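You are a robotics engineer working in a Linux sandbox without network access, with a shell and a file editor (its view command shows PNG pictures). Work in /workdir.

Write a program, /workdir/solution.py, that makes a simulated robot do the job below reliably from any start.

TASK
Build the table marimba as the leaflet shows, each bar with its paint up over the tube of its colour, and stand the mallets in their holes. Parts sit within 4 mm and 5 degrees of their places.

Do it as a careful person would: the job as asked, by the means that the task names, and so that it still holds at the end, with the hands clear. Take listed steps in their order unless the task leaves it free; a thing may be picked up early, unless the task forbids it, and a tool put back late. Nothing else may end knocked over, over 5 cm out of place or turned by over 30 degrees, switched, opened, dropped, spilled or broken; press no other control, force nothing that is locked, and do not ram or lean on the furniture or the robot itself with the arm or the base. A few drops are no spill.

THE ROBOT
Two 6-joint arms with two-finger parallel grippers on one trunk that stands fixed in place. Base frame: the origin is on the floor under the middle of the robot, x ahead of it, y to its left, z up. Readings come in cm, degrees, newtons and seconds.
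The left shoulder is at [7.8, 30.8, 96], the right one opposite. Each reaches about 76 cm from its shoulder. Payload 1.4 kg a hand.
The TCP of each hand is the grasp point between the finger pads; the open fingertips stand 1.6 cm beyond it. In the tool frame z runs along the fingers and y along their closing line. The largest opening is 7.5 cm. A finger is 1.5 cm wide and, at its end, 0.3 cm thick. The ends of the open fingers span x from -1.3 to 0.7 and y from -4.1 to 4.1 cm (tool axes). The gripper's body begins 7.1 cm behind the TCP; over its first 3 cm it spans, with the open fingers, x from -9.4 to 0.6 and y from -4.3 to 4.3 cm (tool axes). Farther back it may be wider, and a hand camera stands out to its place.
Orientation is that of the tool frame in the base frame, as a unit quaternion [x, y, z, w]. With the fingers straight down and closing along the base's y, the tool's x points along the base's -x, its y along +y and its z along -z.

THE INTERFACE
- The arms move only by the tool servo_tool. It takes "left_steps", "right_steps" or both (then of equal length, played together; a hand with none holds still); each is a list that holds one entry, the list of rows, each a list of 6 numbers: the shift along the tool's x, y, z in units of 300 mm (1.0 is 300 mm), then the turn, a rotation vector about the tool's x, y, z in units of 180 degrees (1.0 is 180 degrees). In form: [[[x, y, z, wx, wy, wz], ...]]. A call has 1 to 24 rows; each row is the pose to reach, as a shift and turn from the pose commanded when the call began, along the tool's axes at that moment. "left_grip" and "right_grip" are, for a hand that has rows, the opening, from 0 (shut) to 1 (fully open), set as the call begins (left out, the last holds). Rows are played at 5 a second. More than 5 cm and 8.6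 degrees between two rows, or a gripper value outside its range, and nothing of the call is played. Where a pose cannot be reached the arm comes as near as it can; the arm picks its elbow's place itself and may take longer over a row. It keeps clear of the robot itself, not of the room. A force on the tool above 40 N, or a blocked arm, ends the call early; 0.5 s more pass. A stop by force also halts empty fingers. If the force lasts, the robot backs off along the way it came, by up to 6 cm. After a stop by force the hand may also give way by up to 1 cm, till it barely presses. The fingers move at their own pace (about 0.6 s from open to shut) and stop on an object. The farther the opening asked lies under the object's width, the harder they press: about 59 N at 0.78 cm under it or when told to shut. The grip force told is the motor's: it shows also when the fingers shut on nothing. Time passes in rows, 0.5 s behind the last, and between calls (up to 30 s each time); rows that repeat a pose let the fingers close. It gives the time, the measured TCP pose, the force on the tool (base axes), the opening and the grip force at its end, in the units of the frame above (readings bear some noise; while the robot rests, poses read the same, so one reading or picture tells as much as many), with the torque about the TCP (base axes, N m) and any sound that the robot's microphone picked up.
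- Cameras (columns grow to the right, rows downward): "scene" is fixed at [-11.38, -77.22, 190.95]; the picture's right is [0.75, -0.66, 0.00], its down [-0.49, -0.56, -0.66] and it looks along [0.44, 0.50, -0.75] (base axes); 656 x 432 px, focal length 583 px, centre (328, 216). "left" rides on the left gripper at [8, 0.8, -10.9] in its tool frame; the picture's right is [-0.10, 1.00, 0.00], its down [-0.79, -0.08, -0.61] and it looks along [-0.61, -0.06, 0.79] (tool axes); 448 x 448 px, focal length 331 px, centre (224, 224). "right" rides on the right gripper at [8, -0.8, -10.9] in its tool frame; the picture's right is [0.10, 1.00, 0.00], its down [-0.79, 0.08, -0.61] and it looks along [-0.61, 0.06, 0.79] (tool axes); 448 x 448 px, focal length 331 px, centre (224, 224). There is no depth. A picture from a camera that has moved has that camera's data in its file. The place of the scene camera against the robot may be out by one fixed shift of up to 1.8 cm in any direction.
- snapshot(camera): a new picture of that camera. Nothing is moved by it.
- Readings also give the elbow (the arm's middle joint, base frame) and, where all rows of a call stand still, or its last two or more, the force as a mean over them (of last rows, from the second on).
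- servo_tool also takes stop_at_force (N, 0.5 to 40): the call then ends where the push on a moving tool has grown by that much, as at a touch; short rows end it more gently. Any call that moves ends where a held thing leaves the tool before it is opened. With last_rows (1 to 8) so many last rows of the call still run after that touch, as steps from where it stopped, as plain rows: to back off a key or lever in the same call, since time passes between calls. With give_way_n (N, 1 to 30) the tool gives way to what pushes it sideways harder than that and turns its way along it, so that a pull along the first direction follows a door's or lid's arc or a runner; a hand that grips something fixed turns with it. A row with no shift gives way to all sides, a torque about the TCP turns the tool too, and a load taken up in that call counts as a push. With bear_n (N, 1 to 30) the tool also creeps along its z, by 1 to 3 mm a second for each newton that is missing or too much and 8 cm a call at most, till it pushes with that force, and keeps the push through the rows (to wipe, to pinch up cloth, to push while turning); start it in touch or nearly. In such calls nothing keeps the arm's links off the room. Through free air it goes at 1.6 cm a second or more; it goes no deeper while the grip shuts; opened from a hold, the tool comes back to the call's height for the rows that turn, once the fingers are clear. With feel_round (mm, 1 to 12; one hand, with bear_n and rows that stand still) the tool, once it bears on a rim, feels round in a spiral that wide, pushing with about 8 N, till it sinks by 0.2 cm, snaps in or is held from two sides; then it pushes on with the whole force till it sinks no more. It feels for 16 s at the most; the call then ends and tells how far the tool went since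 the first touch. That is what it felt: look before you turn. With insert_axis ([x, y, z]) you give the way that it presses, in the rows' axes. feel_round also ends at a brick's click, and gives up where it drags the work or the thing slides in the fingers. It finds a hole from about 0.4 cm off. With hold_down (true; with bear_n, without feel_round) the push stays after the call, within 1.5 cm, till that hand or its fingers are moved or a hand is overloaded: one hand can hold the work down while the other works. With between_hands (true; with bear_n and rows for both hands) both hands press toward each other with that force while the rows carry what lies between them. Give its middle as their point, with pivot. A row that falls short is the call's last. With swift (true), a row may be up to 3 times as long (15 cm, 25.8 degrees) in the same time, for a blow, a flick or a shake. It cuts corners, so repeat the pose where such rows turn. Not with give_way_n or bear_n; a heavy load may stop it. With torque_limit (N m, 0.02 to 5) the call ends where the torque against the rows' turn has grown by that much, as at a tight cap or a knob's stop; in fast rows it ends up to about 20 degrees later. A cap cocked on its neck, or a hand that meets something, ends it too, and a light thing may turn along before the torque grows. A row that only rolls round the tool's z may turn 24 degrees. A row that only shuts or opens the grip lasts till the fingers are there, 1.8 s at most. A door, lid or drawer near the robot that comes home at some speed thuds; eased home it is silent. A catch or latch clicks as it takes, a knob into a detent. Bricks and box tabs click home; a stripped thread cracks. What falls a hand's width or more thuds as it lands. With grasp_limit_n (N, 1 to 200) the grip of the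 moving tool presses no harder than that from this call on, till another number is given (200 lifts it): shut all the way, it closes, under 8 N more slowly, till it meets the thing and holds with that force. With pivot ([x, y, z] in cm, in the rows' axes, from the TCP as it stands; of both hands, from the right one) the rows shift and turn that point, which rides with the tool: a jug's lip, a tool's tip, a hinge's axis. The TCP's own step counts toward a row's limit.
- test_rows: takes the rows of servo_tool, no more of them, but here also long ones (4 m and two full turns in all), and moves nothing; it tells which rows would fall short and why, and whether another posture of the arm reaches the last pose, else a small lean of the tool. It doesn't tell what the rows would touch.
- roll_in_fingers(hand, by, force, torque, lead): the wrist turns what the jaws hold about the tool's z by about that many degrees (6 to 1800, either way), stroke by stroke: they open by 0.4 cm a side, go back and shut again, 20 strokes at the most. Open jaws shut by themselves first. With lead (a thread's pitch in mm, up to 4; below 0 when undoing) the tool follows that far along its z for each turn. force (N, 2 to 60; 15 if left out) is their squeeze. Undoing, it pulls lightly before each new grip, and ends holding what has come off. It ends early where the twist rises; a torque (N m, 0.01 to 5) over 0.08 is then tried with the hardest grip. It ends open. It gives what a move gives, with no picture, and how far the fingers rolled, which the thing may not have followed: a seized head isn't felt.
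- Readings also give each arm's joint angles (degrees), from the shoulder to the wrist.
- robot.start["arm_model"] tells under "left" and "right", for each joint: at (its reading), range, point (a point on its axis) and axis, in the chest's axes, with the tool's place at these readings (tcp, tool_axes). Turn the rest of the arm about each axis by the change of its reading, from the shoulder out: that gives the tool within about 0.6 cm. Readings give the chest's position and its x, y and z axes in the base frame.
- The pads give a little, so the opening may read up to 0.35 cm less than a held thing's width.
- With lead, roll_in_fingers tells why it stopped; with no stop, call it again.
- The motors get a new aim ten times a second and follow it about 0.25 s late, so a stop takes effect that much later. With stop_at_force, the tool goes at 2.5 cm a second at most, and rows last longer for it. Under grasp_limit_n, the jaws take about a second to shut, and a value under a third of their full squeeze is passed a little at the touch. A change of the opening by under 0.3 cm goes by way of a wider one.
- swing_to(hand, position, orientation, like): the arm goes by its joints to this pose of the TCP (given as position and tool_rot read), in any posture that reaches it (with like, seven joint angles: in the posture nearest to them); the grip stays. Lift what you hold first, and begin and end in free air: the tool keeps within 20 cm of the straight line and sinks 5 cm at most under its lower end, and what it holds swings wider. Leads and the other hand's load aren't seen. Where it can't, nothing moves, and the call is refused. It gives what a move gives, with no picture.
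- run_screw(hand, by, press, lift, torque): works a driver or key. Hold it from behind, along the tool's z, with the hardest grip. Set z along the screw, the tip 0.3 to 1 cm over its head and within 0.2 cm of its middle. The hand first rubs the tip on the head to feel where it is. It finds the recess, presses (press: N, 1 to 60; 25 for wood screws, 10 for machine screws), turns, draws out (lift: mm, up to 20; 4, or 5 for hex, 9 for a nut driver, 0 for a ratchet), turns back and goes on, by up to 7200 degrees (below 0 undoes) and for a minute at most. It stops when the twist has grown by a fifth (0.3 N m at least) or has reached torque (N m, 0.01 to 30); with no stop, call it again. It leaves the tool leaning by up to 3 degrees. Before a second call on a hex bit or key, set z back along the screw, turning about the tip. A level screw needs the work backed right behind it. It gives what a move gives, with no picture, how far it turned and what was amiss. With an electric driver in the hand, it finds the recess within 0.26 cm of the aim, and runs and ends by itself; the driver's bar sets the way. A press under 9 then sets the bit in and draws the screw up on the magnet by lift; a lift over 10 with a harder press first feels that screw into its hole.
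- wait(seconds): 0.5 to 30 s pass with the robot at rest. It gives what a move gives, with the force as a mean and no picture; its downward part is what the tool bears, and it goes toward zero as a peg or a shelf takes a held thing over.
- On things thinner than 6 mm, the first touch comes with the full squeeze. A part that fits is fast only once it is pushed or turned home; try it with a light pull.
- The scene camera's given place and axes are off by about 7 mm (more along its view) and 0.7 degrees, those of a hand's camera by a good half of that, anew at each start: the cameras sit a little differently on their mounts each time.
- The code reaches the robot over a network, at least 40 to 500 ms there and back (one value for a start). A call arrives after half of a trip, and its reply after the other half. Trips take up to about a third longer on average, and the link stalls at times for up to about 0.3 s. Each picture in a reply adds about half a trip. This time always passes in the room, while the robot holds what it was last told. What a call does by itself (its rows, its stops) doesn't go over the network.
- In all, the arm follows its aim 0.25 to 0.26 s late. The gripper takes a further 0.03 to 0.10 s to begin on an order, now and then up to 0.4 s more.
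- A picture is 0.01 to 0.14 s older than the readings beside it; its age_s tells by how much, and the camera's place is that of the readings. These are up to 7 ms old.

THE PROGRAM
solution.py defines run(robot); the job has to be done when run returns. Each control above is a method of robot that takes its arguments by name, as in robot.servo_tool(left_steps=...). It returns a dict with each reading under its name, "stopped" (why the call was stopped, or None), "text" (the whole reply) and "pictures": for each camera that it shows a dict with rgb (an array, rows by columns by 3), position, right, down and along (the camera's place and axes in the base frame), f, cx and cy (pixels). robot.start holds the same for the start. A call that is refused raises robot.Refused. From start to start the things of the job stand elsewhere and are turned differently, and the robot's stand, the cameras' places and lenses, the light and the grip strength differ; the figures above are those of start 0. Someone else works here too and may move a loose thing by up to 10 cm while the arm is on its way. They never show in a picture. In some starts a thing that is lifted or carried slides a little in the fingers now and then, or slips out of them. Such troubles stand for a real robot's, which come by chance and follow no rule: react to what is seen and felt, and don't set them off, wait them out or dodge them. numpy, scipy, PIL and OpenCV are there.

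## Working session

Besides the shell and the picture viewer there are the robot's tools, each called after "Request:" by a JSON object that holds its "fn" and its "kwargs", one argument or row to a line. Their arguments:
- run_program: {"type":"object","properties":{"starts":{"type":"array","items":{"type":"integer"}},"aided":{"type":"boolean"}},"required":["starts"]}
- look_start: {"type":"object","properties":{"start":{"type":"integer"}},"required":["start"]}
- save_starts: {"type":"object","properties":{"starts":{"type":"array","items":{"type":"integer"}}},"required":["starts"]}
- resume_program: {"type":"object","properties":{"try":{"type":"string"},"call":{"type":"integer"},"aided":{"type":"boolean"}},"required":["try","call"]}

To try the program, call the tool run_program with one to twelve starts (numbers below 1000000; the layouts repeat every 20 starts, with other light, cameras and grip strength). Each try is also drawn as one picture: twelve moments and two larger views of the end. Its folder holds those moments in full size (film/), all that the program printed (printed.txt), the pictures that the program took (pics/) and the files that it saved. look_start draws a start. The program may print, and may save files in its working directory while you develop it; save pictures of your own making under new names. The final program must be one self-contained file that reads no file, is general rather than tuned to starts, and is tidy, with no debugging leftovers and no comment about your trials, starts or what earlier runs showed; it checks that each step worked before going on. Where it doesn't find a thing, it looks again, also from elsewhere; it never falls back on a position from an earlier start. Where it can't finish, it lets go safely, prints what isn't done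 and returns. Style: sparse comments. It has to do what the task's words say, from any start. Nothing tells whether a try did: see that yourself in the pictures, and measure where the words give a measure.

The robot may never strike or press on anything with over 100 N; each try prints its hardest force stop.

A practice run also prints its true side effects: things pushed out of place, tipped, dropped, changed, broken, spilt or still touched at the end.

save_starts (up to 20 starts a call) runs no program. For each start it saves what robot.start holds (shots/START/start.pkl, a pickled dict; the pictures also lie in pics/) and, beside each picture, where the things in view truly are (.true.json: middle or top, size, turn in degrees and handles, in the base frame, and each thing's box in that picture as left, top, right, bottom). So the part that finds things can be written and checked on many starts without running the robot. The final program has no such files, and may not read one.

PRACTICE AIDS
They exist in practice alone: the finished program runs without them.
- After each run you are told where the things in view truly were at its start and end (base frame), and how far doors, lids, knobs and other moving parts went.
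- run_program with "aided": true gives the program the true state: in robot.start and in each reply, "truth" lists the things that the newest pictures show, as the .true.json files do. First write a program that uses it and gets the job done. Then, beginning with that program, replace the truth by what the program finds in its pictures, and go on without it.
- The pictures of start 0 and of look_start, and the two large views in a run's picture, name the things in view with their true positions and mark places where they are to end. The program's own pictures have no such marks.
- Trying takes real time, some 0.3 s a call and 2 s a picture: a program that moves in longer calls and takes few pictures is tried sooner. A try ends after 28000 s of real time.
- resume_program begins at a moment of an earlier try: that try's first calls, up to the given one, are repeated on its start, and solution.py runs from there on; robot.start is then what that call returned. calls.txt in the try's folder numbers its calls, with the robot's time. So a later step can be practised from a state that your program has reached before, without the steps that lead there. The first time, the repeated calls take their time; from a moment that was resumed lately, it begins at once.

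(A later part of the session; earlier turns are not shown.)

Request:
{"fn": "run_program", "kwargs": {
  "starts": [128,131,132,134,136,137,138,139,147,155,150,145]
}}

```text
start 128: the program ran to its end; ended at 1233 s after 741 calls; force stops 0; side effects: none; picture: runs/032_start128/film.png
truly, at the start (base frame, cm): marimba frame middle [57.8, 11.9, 80.5], turned -92.0 degrees; pin rail middle [41.1, 14.2, 76.2], turned -90.0 degrees; marimba mallet middle [33.8, 24.9, 76.6], turned 10.0 degrees; pin rail middle [44.9, 14.7, 76.2], turned -91.0 degrees; marimba mallet middle [34.1, 1.4, 76.6], turned 8.0 degrees; red-rimmed bamboo tube middle [39.7, 52.4, 78.2], turned -91.0 degrees; red-tipped marimba bar middle [59.2, 50.8, 74.9], turned 0.0 degrees; orange-rimmed bamboo tube middle [36.3, 38.6, 77.8], turned -77.0 degrees; orange-tipped marimba bar middle [76.4, -19.7, 74.9], turned 0.0 degrees; yellow-rimmed bamboo tube middle [37.1, -23.4, 77.4], turned -84.0 degrees; yellow-tipped marimba bar middle [46.3, 50.5, 74.9], turned 5.0 degrees; green-rimmed bamboo tube middle [38.4, 63.1, 77.2], turned -119.0 degrees; green-tipped marimba bar middle [67.0, 52.4, 74.9], turned -12.0 degrees; teal-rimmed bamboo tube middle [34.1, -11.8, 76.9], turned -91.0 degrees; teal-tipped marimba bar middle [45.7, -20.2, 74.9], turned 8.0 degrees; blue-rimmed bamboo tube middle [34.7, 46.2, 76.6], turned -109.0 degrees
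truly, at the end (base frame, cm): marimba frame middle [57.8, 11.9, 80.5], turned -92.0 degrees; pin rail middle [62.2, 11.7, 87.4], turned -95.0 degrees; pin rail middle [53.3, 12.1, 87.4], turned -90.0 degrees; marimba mallet middle [58.6, 31.9, 90.9], turned -7.0 degrees; red-rimmed bamboo tube middle [58.5, 27.3, 81.3], turned -73.0 degrees; red-tipped marimba bar middle [58.4, 27.4, 88.0], turned -92.0 degrees; orange-rimmed bamboo tube middle [58.2, 22.9, 81.7], turned -107.0 degrees; orange-tipped marimba bar middle [58.3, 22.9, 88.0], turned 88.0 degrees; yellow-rimmed bamboo tube middle [58.0, 18.5, 82.1], turned -90.0 degrees; yellow-tipped marimba bar middle [57.9, 18.4, 88.0], turned -92.0 degrees; green-tipped marimba bar middle [57.9, 14.2, 88.0], turned -92.0 degrees; teal-rimmed bamboo tube middle [57.6, 9.7, 82.6], turned -93.0 degrees; teal-tipped marimba bar middle [57.7, 9.7, 88.0], turned 88.0 degrees; blue-tipped marimba bar middle [57.5, 5.4, 88.0], turned 88.0 degrees; purple-tipped marimba bar middle [57.3, 0.9, 88.0], turned 88.0 degrees; white-tipped marimba bar middle [57.1, -3.6, 88.0], turned -92.0 degrees
The marimba is built.

start 131: the program ran to its end; ended at 1611 s after 1005 calls; force stops 0; side effects: none; picture: runs/032_start131/film.png
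truly, at the start (base frame, cm): marimba frame middle [64.4, -2.2, 80.5], turned -104.0 degrees; pin rail middle [43.9, -0.9, 76.2], turned -88.0 degrees; marimba mallet middle [37.8, 17.4, 76.6], turned 0.0 degrees; pin rail middle [49.2, -1.0, 76.2], turned -90.0 degrees; marimba mallet middle [36.9, -11.0, 76.6], turned 0.0 degrees; red-rimmed bamboo tube middle [44.0, 36.4, 78.2], turned -90.0 degrees; red-tipped marimba bar middle [63.8, 36.8, 74.9], turned -3.0 degrees; orange-rimmed bamboo tube middle [45.0, 24.6, 77.8], turned -93.0 degrees; orange-tipped marimba bar middle [72.1, -36.4, 74.9], turned 13.0 degrees; yellow-rimmed bamboo tube middle [44.0, -38.4, 77.4], turned -90.0 degrees; yellow-tipped marimba bar middle [51.4, 32.6, 74.9], turned 5.0 degrees; green-rimmed bamboo tube middle [37.3, 45.1, 77.2], turned -100.0 degrees; green-tipped marimba bar middle [72.3, 36.0, 74.9], turned -20.0 degrees; teal-rimmed bamboo tube middle [38.1, -27.3, 76.9], turned -91.0 degrees; teal-tipped marimba bar middle [50.1, -37.0, 74.9], turned -6.0 degrees; blue-rimmed bamboo tube middle [36.9, 34.9, 76.6], turned -92.0 degrees
truly, at the end (base frame, cm): marimba frame middle [62.1, -1.4, 80.5], turned -97.0 degrees; pin rail middle [66.6, -2.0, 87.4], turned -100.0 degrees; marimba mallet middle [64.6, 18.4, 90.9], turned 178.0 degrees; pin rail middle [57.7, -0.9, 87.4], turned -94.0 degrees; marimba mallet middle [60.0, -21.5, 90.9], turned 158.0 degrees; red-rimmed bamboo tube middle [64.0, 13.8, 81.3], turned -112.0 degrees; red-tipped marimba bar middle [63.9, 14.0, 88.0], turned -97.0 degrees; orange-rimmed bamboo tube middle [63.5, 9.4, 81.7], turned -147.0 degrees; orange-tipped marimba bar middle [63.5, 9.4, 88.0], turned -97.0 degrees; yellow-rimmed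 bamboo tube middle [62.9, 5.1, 82.1], turned -45.0 degrees; yellow-tipped marimba bar middle [62.9, 5.0, 88.0], turned -97.0 degrees; green-tipped marimba bar middle [62.3, 0.9, 88.0], turned -97.0 degrees; teal-tipped marimba bar middle [61.7, -3.5, 88.0], turned -97.0 degrees; blue-tipped marimba bar middle [61.4, -8.1, 88.0], turned 83.0 degrees; purple-tipped marimba bar middle [60.8, -12.3, 88.0], turned 83.0 degrees; white-tipped marimba bar middle [60.4, -16.8, 88.0], turned -97.0 degrees
The marimba is built.

start 132: the program ran to its end; ended at 1353 s after 794 calls; force stops 0; side effects: none; picture: runs/032_start132/film.png
truly, at the start (base frame, cm): marimba frame middle [63.3, -3.6, 80.5], turned -97.0 degrees; pin rail middle [44.3, -0.7, 76.2], turned -92.0 degrees; marimba mallet middle [39.2, 11.5, 76.6], turned -2.0 degrees; pin rail middle [50.6, 2.0, 76.2], turned -89.0 degrees; marimba mallet middle [39.4, -11.6, 76.6], turned 2.0 degrees; red-rimmed bamboo tube middle [45.0, 32.8, 78.2], turned -97.0 degrees; red-tipped marimba bar middle [63.9, 35.9, 74.9], turned 0.0 degrees; orange-rimmed bamboo tube middle [41.5, 24.8, 77.8], turned -91.0 degrees; orange-tipped marimba bar middle [76.2, -36.2, 74.9], turned -10.0 degrees; yellow-rimmed bamboo tube middle [44.0, -38.4, 77.4], turned -90.0 degrees; yellow-tipped marimba bar middle [50.5, 34.6, 74.9], turned 0.0 degrees; green-rimmed bamboo tube middle [38.5, 44.4, 77.2], turned -79.0 degrees; green-tipped marimba bar middle [72.2, 36.5, 74.9], turned 4.0 degrees; teal-rimmed bamboo tube middle [46.7, -26.2, 76.9], turned -105.0 degrees; teal-tipped marimba bar middle [51.1, -39.0, 74.9], turned -8.0 degrees; blue-rimmed bamboo tube middle [38.4, 35.4, 76.6], turned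 -86.0 degrees
truly, at the end (base frame, cm): marimba frame middle [63.3, -3.6, 80.5], turned -97.0 degrees; pin rail middle [67.7, -4.1, 87.4], turned -100.0 degrees; marimba mallet middle [65.7, 16.2, 90.9], turned 178.0 degrees; pin rail middle [58.8, -3.1, 87.4], turned -94.0 degrees; marimba mallet middle [60.8, -23.5, 90.9], turned 26.0 degrees; red-rimmed bamboo tube middle [65.1, 11.7, 81.3], turned -143.0 degrees; red-tipped marimba bar middle [65.1, 11.8, 88.0], turned -96.0 degrees; orange-rimmed bamboo tube middle [64.6, 7.3, 81.7], turned -105.0 degrees; orange-tipped marimba bar middle [64.5, 7.4, 88.0], turned -97.0 degrees; yellow-rimmed bamboo tube middle [64.1, 3.0, 82.1], turned -43.0 degrees; yellow-tipped marimba bar middle [64.0, 2.9, 88.0], turned -97.0 degrees; green-tipped marimba bar middle [63.4, -1.3, 88.0], turned -97.0 degrees; teal-tipped marimba bar middle [62.8, -5.9, 88.0], turned -97.0 degrees; blue-tipped marimba bar middle [62.5, -10.3, 88.0], turned 83.0 degrees; purple-tipped marimba bar middle [61.9, -14.6, 88.0], turned -97.0 degrees; white-rimmed bamboo tube middle [61.3, -18.9, 83.2], turned -79.0 degrees
The marimba is built.

start 134: the program ran to its end; ended at 1626 s after 939 calls; force stops 0; side effects: none; picture: runs/032_start134/film.png
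truly, at the start (base frame, cm): marimba frame middle [66.0, -1.8, 80.5], turned -104.0 degrees; pin rail middle [43.5, 0.3, 76.2], turned -89.0 degrees; marimba mallet middle [37.6, 15.7, 76.6], turned 1.0 degrees; pin rail middle [50.1, 1.7, 76.2], turned -91.0 degrees; marimba mallet middle [37.1, -5.6, 76.6], turned 4.0 degrees; red-rimmed bamboo tube middle [44.0, 36.4, 78.2], turned -90.0 degrees; red-tipped marimba bar middle [65.0, 36.5, 74.9], turned 0.0 degrees; orange-rimmed bamboo tube middle [44.3, 25.3, 77.8], turned -90.0 degrees; orange-tipped marimba bar middle [73.6, -35.9, 74.9], turned -12.0 degrees; yellow-rimmed bamboo tube middle [44.0, -38.4, 77.4], turned -90.0 degrees; yellow-tipped marimba bar middle [50.8, 36.4, 74.9], turned 5.0 degrees; green-rimmed bamboo tube middle [41.7, 47.0, 77.2], turned -105.0 degrees; green-tipped marimba bar middle [77.4, 36.3, 74.9], turned 5.0 degrees; teal-rimmed bamboo tube middle [40.8, -25.4, 76.9], turned -75.0 degrees; teal-tipped marimba bar middle [49.8, -33.9, 74.9], turned 1.0 degrees; blue-rimmed bamboo tube middle [38.4, 34.3, 76.6], turned -96.0 degrees
truly, at the end (base frame, cm): marimba frame middle [63.1, -1.0, 80.5], turned -95.0 degrees; pin rail middle [67.5, -1.5, 87.4], turned -98.0 degrees; marimba mallet middle [61.3, -21.2, 90.9], turned 129.0 degrees; pin rail middle [58.6, -0.7, 87.4], turned -93.0 degrees; marimba mallet middle [64.8, 19.1, 90.9], turned -89.0 degrees; red-rimmed bamboo tube middle [64.5, 14.3, 81.3], turned -116.0 degrees; red-tipped marimba bar middle [64.5, 14.3, 88.0], turned -95.0 degrees; orange-rimmed bamboo tube middle [64.1, 9.9, 81.7], turned -148.0 degrees; orange-tipped marimba bar middle [63.9, 9.9, 88.0], turned -95.0 degrees; yellow-rimmed bamboo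 tube middle [63.7, 5.6, 82.1], turned -44.0 degrees; yellow-tipped marimba bar middle [63.5, 5.4, 88.0], turned -95.0 degrees; green-tipped marimba bar middle [63.2, 1.2, 88.0], turned -95.0 degrees; teal-tipped marimba bar middle [62.7, -3.2, 88.0], turned 85.0 degrees; blue-tipped marimba bar middle [62.4, -7.5, 88.0], turned 85.0 degrees; purple-tipped marimba bar middle [62.0, -12.1, 88.0], turned 85.0 degrees; white-rimmed bamboo tube middle [61.6, -16.4, 83.2], turned -65.0 degrees
The marimba is built.

start 136: the program ran to its end; ended at 1473 s after 774 calls; force stops 0; side effects: none; picture: runs/032_start136/film.png
truly, at the start (base frame, cm): marimba frame middle [60.7, -0.8, 80.5], turned -87.0 degrees; pin rail middle [45.5, -1.9, 76.2], turned -89.0 degrees; marimba mallet middle [38.4, 10.6, 76.6], turned 5.0 degrees; pin rail middle [49.2, -1.0, 76.2], turned -90.0 degrees; marimba mallet middle [38.7, -12.5, 76.6], turned -8.0 degrees; red-rimmed bamboo tube middle [45.0, 32.3, 78.2], turned -94.0 degrees; red-tipped marimba bar middle [62.9, 34.7, 74.9], turned 2.0 degrees; orange-rimmed bamboo tube middle [43.6, 24.7, 77.8], turned -76.0 degrees; orange-tipped marimba bar middle [70.4, -35.0, 74.9], turned -2.0 degrees; yellow-rimmed bamboo tube middle [44.0, -38.4, 77.4], turned -90.0 degrees; yellow-tipped marimba bar middle [51.0, 35.7, 74.9], turned -2.0 degrees; green-rimmed bamboo tube middle [39.9, 39.5, 77.2], turned -77.0 degrees; green-tipped marimba bar middle [72.0, 34.3, 74.9], turned 19.0 degrees; teal-rimmed bamboo tube middle [42.0, -27.1, 76.9], turned -87.0 degrees; teal-tipped marimba bar middle [49.9, -35.8, 74.9], turned -5.0 degrees; blue-rimmed bamboo tube middle [38.3, 32.4, 76.6], turned -116.0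 degrees
truly, at the end (base frame, cm): marimba frame middle [60.7, -0.8, 80.5], turned -87.0 degrees; pin rail middle [65.2, -0.5, 87.4], turned -90.0 degrees; marimba mallet middle [61.9, -20.7, 90.9], turned -93.0 degrees; pin rail middle [56.2, -1.0, 87.4], turned -84.0 degrees; marimba mallet middle [59.6, 19.2, 90.9], turned -51.0 degrees; red-tipped marimba bar middle [59.9, 14.7, 88.0], turned -87.0 degrees; orange-tipped marimba bar middle [60.0, 10.3, 88.0], turned 93.0 degrees; yellow-tipped marimba bar middle [60.3, 5.9, 88.0], turned 93.0 degrees; green-tipped marimba bar middle [60.6, 1.6, 88.0], turned 93.0 degrees; teal-tipped marimba bar middle [60.7, -2.9, 88.0], turned 93.0 degrees; blue-tipped marimba bar middle [61.1, -7.4, 88.0], turned 93.0 degrees; purple-tipped marimba bar middle [61.5, -11.8, 88.0], turned 94.0 degrees; white-tipped marimba bar middle [61.7, -16.1, 88.0], turned -86.0 degrees; mallet rest middle [38.5, -12.6, 75.5], turned -97.0 degrees; mallet rest middle [38.2, 10.7, 75.5], turned -85.0 degrees
The marimba is built.

start 137: the program ran to its end; ended at 2156 s after 1036 calls; force stops 0; side effects: marimba mallet1 is still touched; picture: runs/032_start137/film.png
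truly, at the start (base frame, cm): marimba frame middle [63.4, 1.8, 80.5], turned -83.0 degrees; pin rail middle [43.5, 3.1, 76.2], turned -91.0 degrees; marimba mallet middle [38.0, 13.7, 76.6], turned 9.0 degrees; pin rail middle [49.4, 6.3, 76.2], turned -90.0 degrees; marimba mallet middle [37.2, -7.1, 76.6], turned -5.0 degrees; red-rimmed bamboo tube middle [37.7, 29.2, 78.2], turned -117.0 degrees; red-tipped marimba bar middle [64.2, 39.1, 74.9], turned -7.0 degrees; orange-rimmed bamboo tube middle [44.0, 30.2, 77.8], turned -90.0 degrees; orange-tipped marimba bar middle [72.8, -33.4, 74.9], turned 10.0 degrees; yellow-rimmed bamboo tube middle [43.5, -33.5, 77.4], turned -88.0 degrees; yellow-tipped marimba bar middle [50.3, 39.6, 74.9], turned 1.0 degrees; green-rimmed bamboo tube middle [41.7, 48.9, 77.2], turned -65.0 degrees; green-tipped marimba bar middle [72.9, 36.8, 74.9], turned 1.0 degrees; teal-rimmed bamboo tube middle [42.5, -22.0, 76.9], turned -88.0 degrees; teal-tipped marimba bar middle [50.9, -29.7, 74.9], turned 6.0 degrees; blue-rimmed bamboo tube middle [42.2, 39.4, 76.6], turned -88.0 degrees
truly, at the end (base frame, cm): marimba frame middle [56.6, 6.3, 80.5], turned -113.0 degrees; pin rail middle [60.7, 4.5, 87.4], turned -116.0 degrees; marimba mallet middle [28.6, -41.9, 99.3], turned -120.0 degrees; pin rail middle [52.5, 8.1, 87.4], turned -110.0 degrees; marimba mallet middle [64.5, 24.6, 90.9], turned -68.0 degrees; red-tipped marimba bar middle [62.7, 20.4, 88.0], turned -114.0 degrees; orange-tipped marimba bar middle [61.0, 16.3, 88.0], turned -113.0 degrees; yellow-tipped marimba bar middle [59.2, 12.3, 88.0], turned -113.0 degrees; green-tipped marimba bar middle [57.5, 8.3, 88.0], turned 67.0 degrees; teal-tipped marimba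 bar middle [55.8, 4.3, 88.0], turned 67.0 degrees; white-rimmed bamboo tube middle [50.5, -7.8, 83.2], turned -97.0 degrees; mallet rest middle [38.0, 13.7, 75.5], turned -81.0 degrees; mallet rest middle [36.8, -7.2, 75.5], turned -95.0 degrees
Stopped: the mallet is nowhere to be seen
Not in place: mallet

start 138: the program ran to its end; ended at 1179 s after 724 calls; force stops 0; side effects: none; picture: runs/032_start138/film.png
truly, at the start (base frame, cm): marimba frame middle [62.2, -3.0, 80.5], turned -86.0 degrees; pin rail middle [46.0, -2.1, 76.2], turned -90.0 degrees; marimba mallet middle [39.1, 9.0, 76.6], turned 11.0 degrees; pin rail middle [49.2, -1.0, 76.2], turned -90.0 degrees; marimba mallet middle [38.8, -13.9, 76.6], turned -7.0 degrees; red-rimmed bamboo tube middle [44.3, 36.5, 78.2], turned -86.0 degrees; red-tipped marimba bar middle [63.2, 35.5, 74.9], turned 3.0 degrees; orange-rimmed bamboo tube middle [43.2, 24.0, 77.8], turned -97.0 degrees; orange-tipped marimba bar middle [69.9, -40.8, 74.9], turned 2.0 degrees; yellow-rimmed bamboo tube middle [44.0, -38.4, 77.4], turned -90.0 degrees; yellow-tipped marimba bar middle [50.3, 35.9, 74.9], turned 0.0 degrees; green-rimmed bamboo tube middle [42.7, 45.0, 77.2], turned -117.0 degrees; green-tipped marimba bar middle [72.5, 35.6, 74.9], turned 0.0 degrees; teal-rimmed bamboo tube middle [48.6, -27.8, 76.9], turned -101.0 degrees; teal-tipped marimba bar middle [51.2, -40.1, 74.9], turned 2.0 degrees; blue-rimmed bamboo tube middle [36.9, 28.7, 76.6], turned -86.0 degrees
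truly, at the end (base frame, cm): marimba frame middle [62.2, -3.0, 80.5], turned -86.0 degrees; pin rail middle [66.6, -2.7, 87.4], turned -89.0 degrees; marimba mallet middle [63.7, -22.9, 90.9], turned -131.0 degrees; pin rail middle [57.7, -3.4, 87.4], turned -83.0 degrees; marimba mallet middle [60.6, 16.9, 90.9], turned -60.0 degrees; red-rimmed bamboo tube middle [61.0, 12.3, 81.3], turned -114.0 degrees; red-tipped marimba bar middle [61.0, 12.4, 88.0], turned 94.0 degrees; orange-rimmed bamboo tube middle [61.4, 8.0, 81.7], turned -130.0 degrees; orange-tipped marimba bar middle [61.2, 7.9, 88.0], turned -86.0 degrees; yellow-tipped marimba bar middle [61.7, 3.7, 88.0], turned -86.0 degrees; green-tipped marimba bar middle [62.0, -0.7, 88.0], turned -85.0 degrees; teal-tipped marimba bar middle [62.3, -5.2, 88.0], turned 95.0 degrees; blue-rimmed bamboo tube middle [62.6, -9.6, 82.9], turned -92.0 degrees; blue-tipped marimba bar middle [62.6, -9.5, 88.0], turned 94.0 degrees; purple-rimmed bamboo tube middle [63.0, -14.0, 83.1], turned 12.0 degrees; purple-tipped marimba bar middle [63.0, -14.0, 88.0], turned 95.0 degrees
The marimba is built.

start 139: the program ran to its end; ended at 1461 s after 798 calls; force stops 0; side effects: none; picture: runs/032_start139/film.png
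truly, at the start (base frame, cm): marimba frame middle [61.2, 0.8, 80.5], turned -85.0 degrees; pin rail middle [44.6, -2.0, 76.2], turned -91.0 degrees; marimba mallet middle [37.3, 14.6, 76.6], turned -7.0 degrees; pin rail middle [49.2, -1.0, 76.2], turned -90.0 degrees; marimba mallet middle [38.6, -9.4, 76.6], turned 9.0 degrees; red-rimmed bamboo tube middle [42.2, 36.4, 78.2], turned -93.0 degrees; red-tipped marimba bar middle [64.3, 35.5, 74.9], turned 6.0 degrees; orange-rimmed bamboo tube middle [44.1, 24.4, 77.8], turned -88.0 degrees; orange-tipped marimba bar middle [71.9, -39.3, 74.9], turned -7.0 degrees; yellow-rimmed bamboo tube middle [44.0, -38.4, 77.4], turned -90.0 degrees; yellow-tipped marimba bar middle [51.3, 34.8, 74.9], turned 0.0 degrees; green-rimmed bamboo tube middle [39.4, 47.2, 77.2], turned -87.0 degrees; green-tipped marimba bar middle [77.3, 26.0, 74.9], turned 15.0 degrees; teal-rimmed bamboo tube middle [39.4, -25.0, 76.9], turned -102.0 degrees; teal-tipped marimba bar middle [50.1, -39.1, 74.9], turned -2.0 degrees; blue-rimmed bamboo tube middle [38.6, 30.3, 76.6], turned -85.0 degrees
truly, at the end (base frame, cm): marimba frame middle [61.2, 0.8, 80.5], turned -85.0 degrees; pin rail middle [65.6, 1.2, 87.4], turned -88.0 degrees; marimba mallet middle [59.4, 20.5, 90.9], turned -171.0 degrees; pin rail middle [56.7, 0.4, 87.4], turned -82.0 degrees; marimba mallet middle [62.8, -19.2, 90.9], turned 30.0 degrees; red-rimmed bamboo tube middle [59.9, 16.1, 81.3], turned -118.0 degrees; red-tipped marimba bar middle [59.9, 16.2, 88.0], turned 95.0 degrees; orange-rimmed bamboo tube middle [60.3, 11.7, 81.7], turned -121.0 degrees; orange-tipped marimba bar middle [60.1, 11.8, 88.0], turned 95.0 degrees; yellow-tipped marimba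 bar middle [60.5, 7.4, 88.0], turned 94.0 degrees; green-tipped marimba bar middle [60.9, 3.1, 88.0], turned 95.0 degrees; teal-tipped marimba bar middle [61.2, -1.5, 88.0], turned 95.0 degrees; blue-tipped marimba bar middle [61.8, -5.7, 88.0], turned -85.0 degrees; purple-tipped marimba bar middle [62.1, -10.2, 88.0], turned 95.0 degrees; white-tipped marimba bar middle [62.5, -14.7, 88.0], turned -85.0 degrees; mallet rest middle [37.4, 14.7, 75.5], turned -96.0 degrees
The marimba is built.

start 147: the program ran to its end; ended at 1562 s after 736 calls; force stops 0; side effects: none; picture: runs/032_start147/film.png
truly, at the start (base frame, cm): marimba frame middle [64.0, -0.5, 80.5], turned -98.0 degrees; pin rail middle [46.0, -0.6, 76.2], turned -90.0 degrees; marimba mallet middle [38.9, 8.6, 76.6], turned -4.0 degrees; pin rail middle [49.8, -0.9, 76.2], turned -92.0 degrees; marimba mallet middle [40.3, -13.9, 76.6], turned 5.0 degrees; red-rimmed bamboo tube middle [44.0, 36.4, 78.2], turned -90.0 degrees; red-tipped marimba bar middle [64.7, 37.5, 74.9], turned 1.0 degrees; orange-rimmed bamboo tube middle [44.4, 24.4, 77.8], turned -94.0 degrees; orange-tipped marimba bar middle [70.2, -40.3, 74.9], turned 4.0 degrees; yellow-rimmed bamboo tube middle [44.0, -38.4, 77.4], turned -90.0 degrees; yellow-tipped marimba bar middle [50.0, 34.0, 74.9], turned 2.0 degrees; green-rimmed bamboo tube middle [38.1, 44.4, 77.2], turned -113.0 degrees; green-tipped marimba bar middle [78.0, 36.3, 74.9], turned -13.0 degrees; teal-rimmed bamboo tube middle [44.0, -27.2, 76.9], turned -90.0 degrees; teal-tipped marimba bar middle [51.1, -32.7, 74.9], turned -8.0 degrees; blue-rimmed bamboo tube middle [39.7, 30.1, 76.6], turned -91.0 degrees
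truly, at the end (base frame, cm): marimba frame middle [64.0, -0.5, 80.5], turned -98.0 degrees; pin rail middle [68.4, -1.1, 87.4], turned -100.0 degrees; marimba mallet middle [66.6, 19.4, 90.9], turned 177.0 degrees; pin rail middle [59.5, 0.1, 87.4], turned -95.0 degrees; marimba mallet middle [61.4, -20.3, 90.9], turned 27.0 degrees; red-rimmed bamboo tube middle [66.0, 14.9, 81.3], turned -144.0 degrees; red-tipped marimba bar middle [65.9, 14.9, 88.0], turned -98.0 degrees; orange-rimmed bamboo tube middle [65.4, 10.5, 81.7], turned -102.0 degrees; orange-tipped marimba bar middle [65.3, 10.4, 88.0], turned -98.0 degrees; yellow-rimmed bamboo tube middle [64.9, 6.1, 82.1], turned -50.0 degrees; yellow-tipped marimba bar middle [64.8, 6.0, 88.0], turned -99.0 degrees; green-rimmed bamboo tube middle [64.3, 1.8, 82.3], turned -166.0 degrees; green-tipped marimba bar middle [64.2, 1.7, 88.0], turned -99.0 degrees; teal-tipped marimba bar middle [63.7, -2.6, 88.0], turned -98.0 degrees; blue-tipped marimba bar middle [63.0, -7.0, 88.0], turned 82.0 degrees; purple-tipped marimba bar middle [62.4, -11.5, 88.0], turned -97.0 degrees
The marimba is built.

start 155: the program ran to its end; ended at 692 s after 345 calls; force stops 0; side effects: marimba tube purple on the floor; picture: runs/032_start155/film.png
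truly, at the start (base frame, cm): marimba frame middle [66.4, 0.2, 80.5], turned -85.0 degrees; pin rail middle [44.4, -0.8, 76.2], turned -86.0 degrees; marimba mallet middle [38.0, 12.4, 76.6], turned 0.0 degrees; pin rail middle [52.3, -3.6, 76.2], turned -92.0 degrees; marimba mallet middle [38.4, -17.7, 76.6], turned -1.0 degrees; red-rimmed bamboo tube middle [44.0, 36.4, 78.2], turned -90.0 degrees; red-tipped marimba bar middle [64.0, 34.7, 74.9], turned -6.0 degrees; orange-rimmed bamboo tube middle [44.0, 25.2, 77.8], turned -90.0 degrees; orange-tipped marimba bar middle [73.9, -33.3, 74.9], turned -27.0 degrees; yellow-rimmed bamboo tube middle [43.9, -38.2, 77.4], turned -90.0 degrees; yellow-tipped marimba bar middle [50.4, 33.8, 74.9], turned 6.0 degrees; green-rimmed bamboo tube middle [47.9, 48.1, 77.2], turned -117.0 degrees; green-tipped marimba bar middle [72.7, 32.8, 74.9], turned 2.0 degrees; teal-rimmed bamboo tube middle [45.4, -26.6, 76.9], turned -92.0 degrees; teal-tipped marimba bar middle [50.8, -39.6, 74.9], turned 6.0 degrees; blue-rimmed bamboo tube middle [37.6, 29.4, 76.6], turned -94.0 degrees
truly, at the end (base frame, cm): marimba frame middle [66.4, 0.2, 80.5], turned -85.0 degrees; pin rail middle [44.4, -0.8, 76.2], turned -86.0 degrees; marimba mallet middle [38.0, 12.4, 76.6], turned 0.0 degrees; pin rail middle [52.3, -3.6, 76.2], turned -92.0 degrees; marimba mallet middle [38.4, -17.7, 76.6], turned -1.0 degrees; red-rimmed bamboo tube middle [65.0, 15.5, 81.3], turned -101.0 degrees; red-tipped marimba bar middle [64.0, 34.7, 74.9], turned -6.0 degrees; orange-rimmed bamboo tube middle [65.4, 11.2, 81.7], turned -128.0 degrees; orange-tipped marimba bar middle [73.9, -33.3, 74.9], turned -27.0 degrees; yellow-rimmed bamboo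 tube middle [65.8, 6.8, 82.1], turned -33.0 degrees; yellow-tipped marimba bar middle [50.4, 33.8, 74.9], turned 6.0 degrees; green-rimmed bamboo tube middle [66.2, 2.4, 82.3], turned -163.0 degrees; green-tipped marimba bar middle [72.7, 32.8, 74.9], turned 2.0 degrees; teal-rimmed bamboo tube middle [45.4, -26.6, 76.9], turned -92.0 degrees; teal-tipped marimba bar middle [50.8, -39.6, 74.9], turned 6.0 degrees; blue-rimmed bamboo tube middle [67.0, -6.4, 82.9], turned -130.0 degrees
Stopped: the purple tube is nowhere to be seen
Not in place: teal tube, purple tube, rail, rail, red bar, orange bar, yellow bar, green bar, teal bar, blue bar, purple bar, white bar, mallet, mallet

start 150: the program ran to its end; ended at 1562 s after 862 calls; force stops 0; side effects: none; picture: runs/032_start150/film.png
truly, at the start (base frame, cm): marimba frame middle [62.2, 8.4, 80.5], turned -98.0 degrees; pin rail middle [44.1, 9.9, 76.2], turned -91.0 degrees; marimba mallet middle [38.7, 20.7, 76.6], turned 5.0 degrees; pin rail middle [48.8, 9.5, 76.2], turned -89.0 degrees; marimba mallet middle [37.2, -7.0, 76.6], turned -5.0 degrees; red-rimmed bamboo tube middle [44.0, 46.4, 78.2], turned -90.0 degrees; red-tipped marimba bar middle [63.9, 45.7, 74.9], turned -5.0 degrees; orange-rimmed bamboo tube middle [45.0, 35.7, 77.8], turned -94.0 degrees; orange-tipped marimba bar middle [72.7, -28.1, 74.9], turned -5.0 degrees; yellow-rimmed bamboo tube middle [44.0, -28.4, 77.4], turned -90.0 degrees; yellow-tipped marimba bar middle [51.1, 47.5, 74.9], turned 4.0 degrees; green-rimmed bamboo tube middle [38.0, 48.1, 77.2], turned -81.0 degrees; green-tipped marimba bar middle [74.2, 47.9, 74.9], turned 7.0 degrees; teal-rimmed bamboo tube middle [44.2, -15.5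, 76.9], turned -96.0 degrees; teal-tipped marimba bar middle [50.1, -26.9, 74.9], turned -3.0 degrees; blue-rimmed bamboo tube middle [37.8, 37.4, 76.6], turned -102.0 degrees
truly, at the end (base frame, cm): marimba frame middle [62.2, 8.3, 80.5], turned -98.0 degrees; pin rail middle [66.7, 7.7, 87.4], turned -100.0 degrees; marimba mallet middle [64.9, 28.2, 90.9], turned 178.0 degrees; pin rail middle [57.8, 8.9, 87.4], turned -95.0 degrees; marimba mallet middle [59.6, -11.5, 90.9], turned -3.0 degrees; red-tipped marimba bar middle [64.2, 23.7, 88.0], turned -97.0 degrees; orange-rimmed bamboo tube middle [63.6, 19.3, 81.7], turned -155.0 degrees; orange-tipped marimba bar middle [63.5, 19.2, 88.0], turned -97.0 degrees; yellow-rimmed bamboo tube middle [63.1, 15.0, 82.1], turned -21.0 degrees; yellow-tipped marimba bar middle [63.0, 14.8, 88.0], turned -97.0 degrees; green-tipped marimba bar middle [62.5, 10.6, 88.0], turned -97.0 degrees; teal-rimmed bamboo tube middle [61.9, 6.2, 82.6], turned -100.0 degrees; teal-tipped marimba bar middle [62.0, 6.2, 88.0], turned 83.0 degrees; blue-tipped marimba bar middle [61.4, 1.7, 88.0], turned -97.0 degrees; purple-tipped marimba bar middle [60.7, -2.7, 88.0], turned 83.0 degrees; white-rimmed bamboo tube middle [60.2, -6.9, 83.2], turned -81.0 degrees
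The marimba is built.

start 145: the program ran to its end; ended at 1483 s after 878 calls; force stops 0; side effects: none; picture: runs/032_start145/film.png
truly, at the start (base frame, cm): marimba frame middle [63.2, 6.4, 80.5], turned -94.0 degrees; pin rail middle [44.7, 10.2, 76.2], turned -93.0 degrees; marimba mallet middle [37.6, 19.0, 76.6], turned 5.0 degrees; pin rail middle [50.9, 8.6, 76.2], turned -90.0 degrees; marimba mallet middle [36.2, -3.9, 76.6], turned 0.0 degrees; red-rimmed bamboo tube middle [44.0, 46.4, 78.2], turned -90.0 degrees; red-tipped marimba bar middle [64.2, 44.0, 74.9], turned 4.0 degrees; orange-rimmed bamboo tube middle [45.0, 36.5, 77.8], turned -90.0 degrees; orange-tipped marimba bar middle [72.0, -29.6, 74.9], turned -2.0 degrees; yellow-rimmed bamboo tube middle [45.1, -31.1, 77.4], turned -73.0 degrees; yellow-tipped marimba bar middle [51.3, 41.4, 74.9], turned -1.0 degrees; green-rimmed bamboo tube middle [45.5, 54.2, 77.2], turned -95.0 degrees; green-tipped marimba bar middle [73.3, 48.2, 74.9], turned 10.0 degrees; teal-rimmed bamboo tube middle [47.2, -16.9, 76.9], turned -63.0 degrees; teal-tipped marimba bar middle [51.0, -30.1, 74.9], turned 0.0 degrees; blue-rimmed bamboo tube middle [38.4, 33.2, 76.6], turned -109.0 degrees
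truly, at the end (base frame, cm): marimba frame middle [63.2, 6.4, 80.5], turned -94.0 degrees; pin rail middle [67.6, 6.1, 87.4], turned -97.0 degrees; marimba mallet middle [64.5, 26.4, 90.9], turned -179.0 degrees; pin rail middle [58.7, 6.7, 87.4], turned -91.0 degrees; marimba mallet middle [61.7, -13.4, 90.9], turned 100.0 degrees; red-tipped marimba bar middle [64.1, 21.9, 88.0], turned -94.0 degrees; orange-rimmed bamboo tube middle [63.9, 17.4, 81.7], turned -154.0 degrees; orange-tipped marimba bar middle [63.8, 17.3, 88.0], turned -94.0 degrees; yellow-rimmed bamboo tube middle [63.6, 13.0, 82.1], turned -63.0 degrees; yellow-tipped marimba bar middle [63.5, 13.0, 88.0], turned -95.0 degrees; green-rimmed bamboo tube middle [63.3, 8.6, 82.3], turned -145.0 degrees; green-tipped marimba bar middle [63.3, 8.7, 88.0], turned -94.0 degrees; teal-tipped marimba bar middle [63.0, 4.2, 88.0], turned 86.0 degrees; blue-tipped marimba bar middle [62.7, -0.3, 88.0], turned -94.0 degrees; purple-tipped marimba bar middle [62.4, -4.5, 88.0], turned -94.0 degrees; white-tipped marimba bar middle [62.2, -9.1, 88.0], turned -94.0 degrees
The marimba is built.
```

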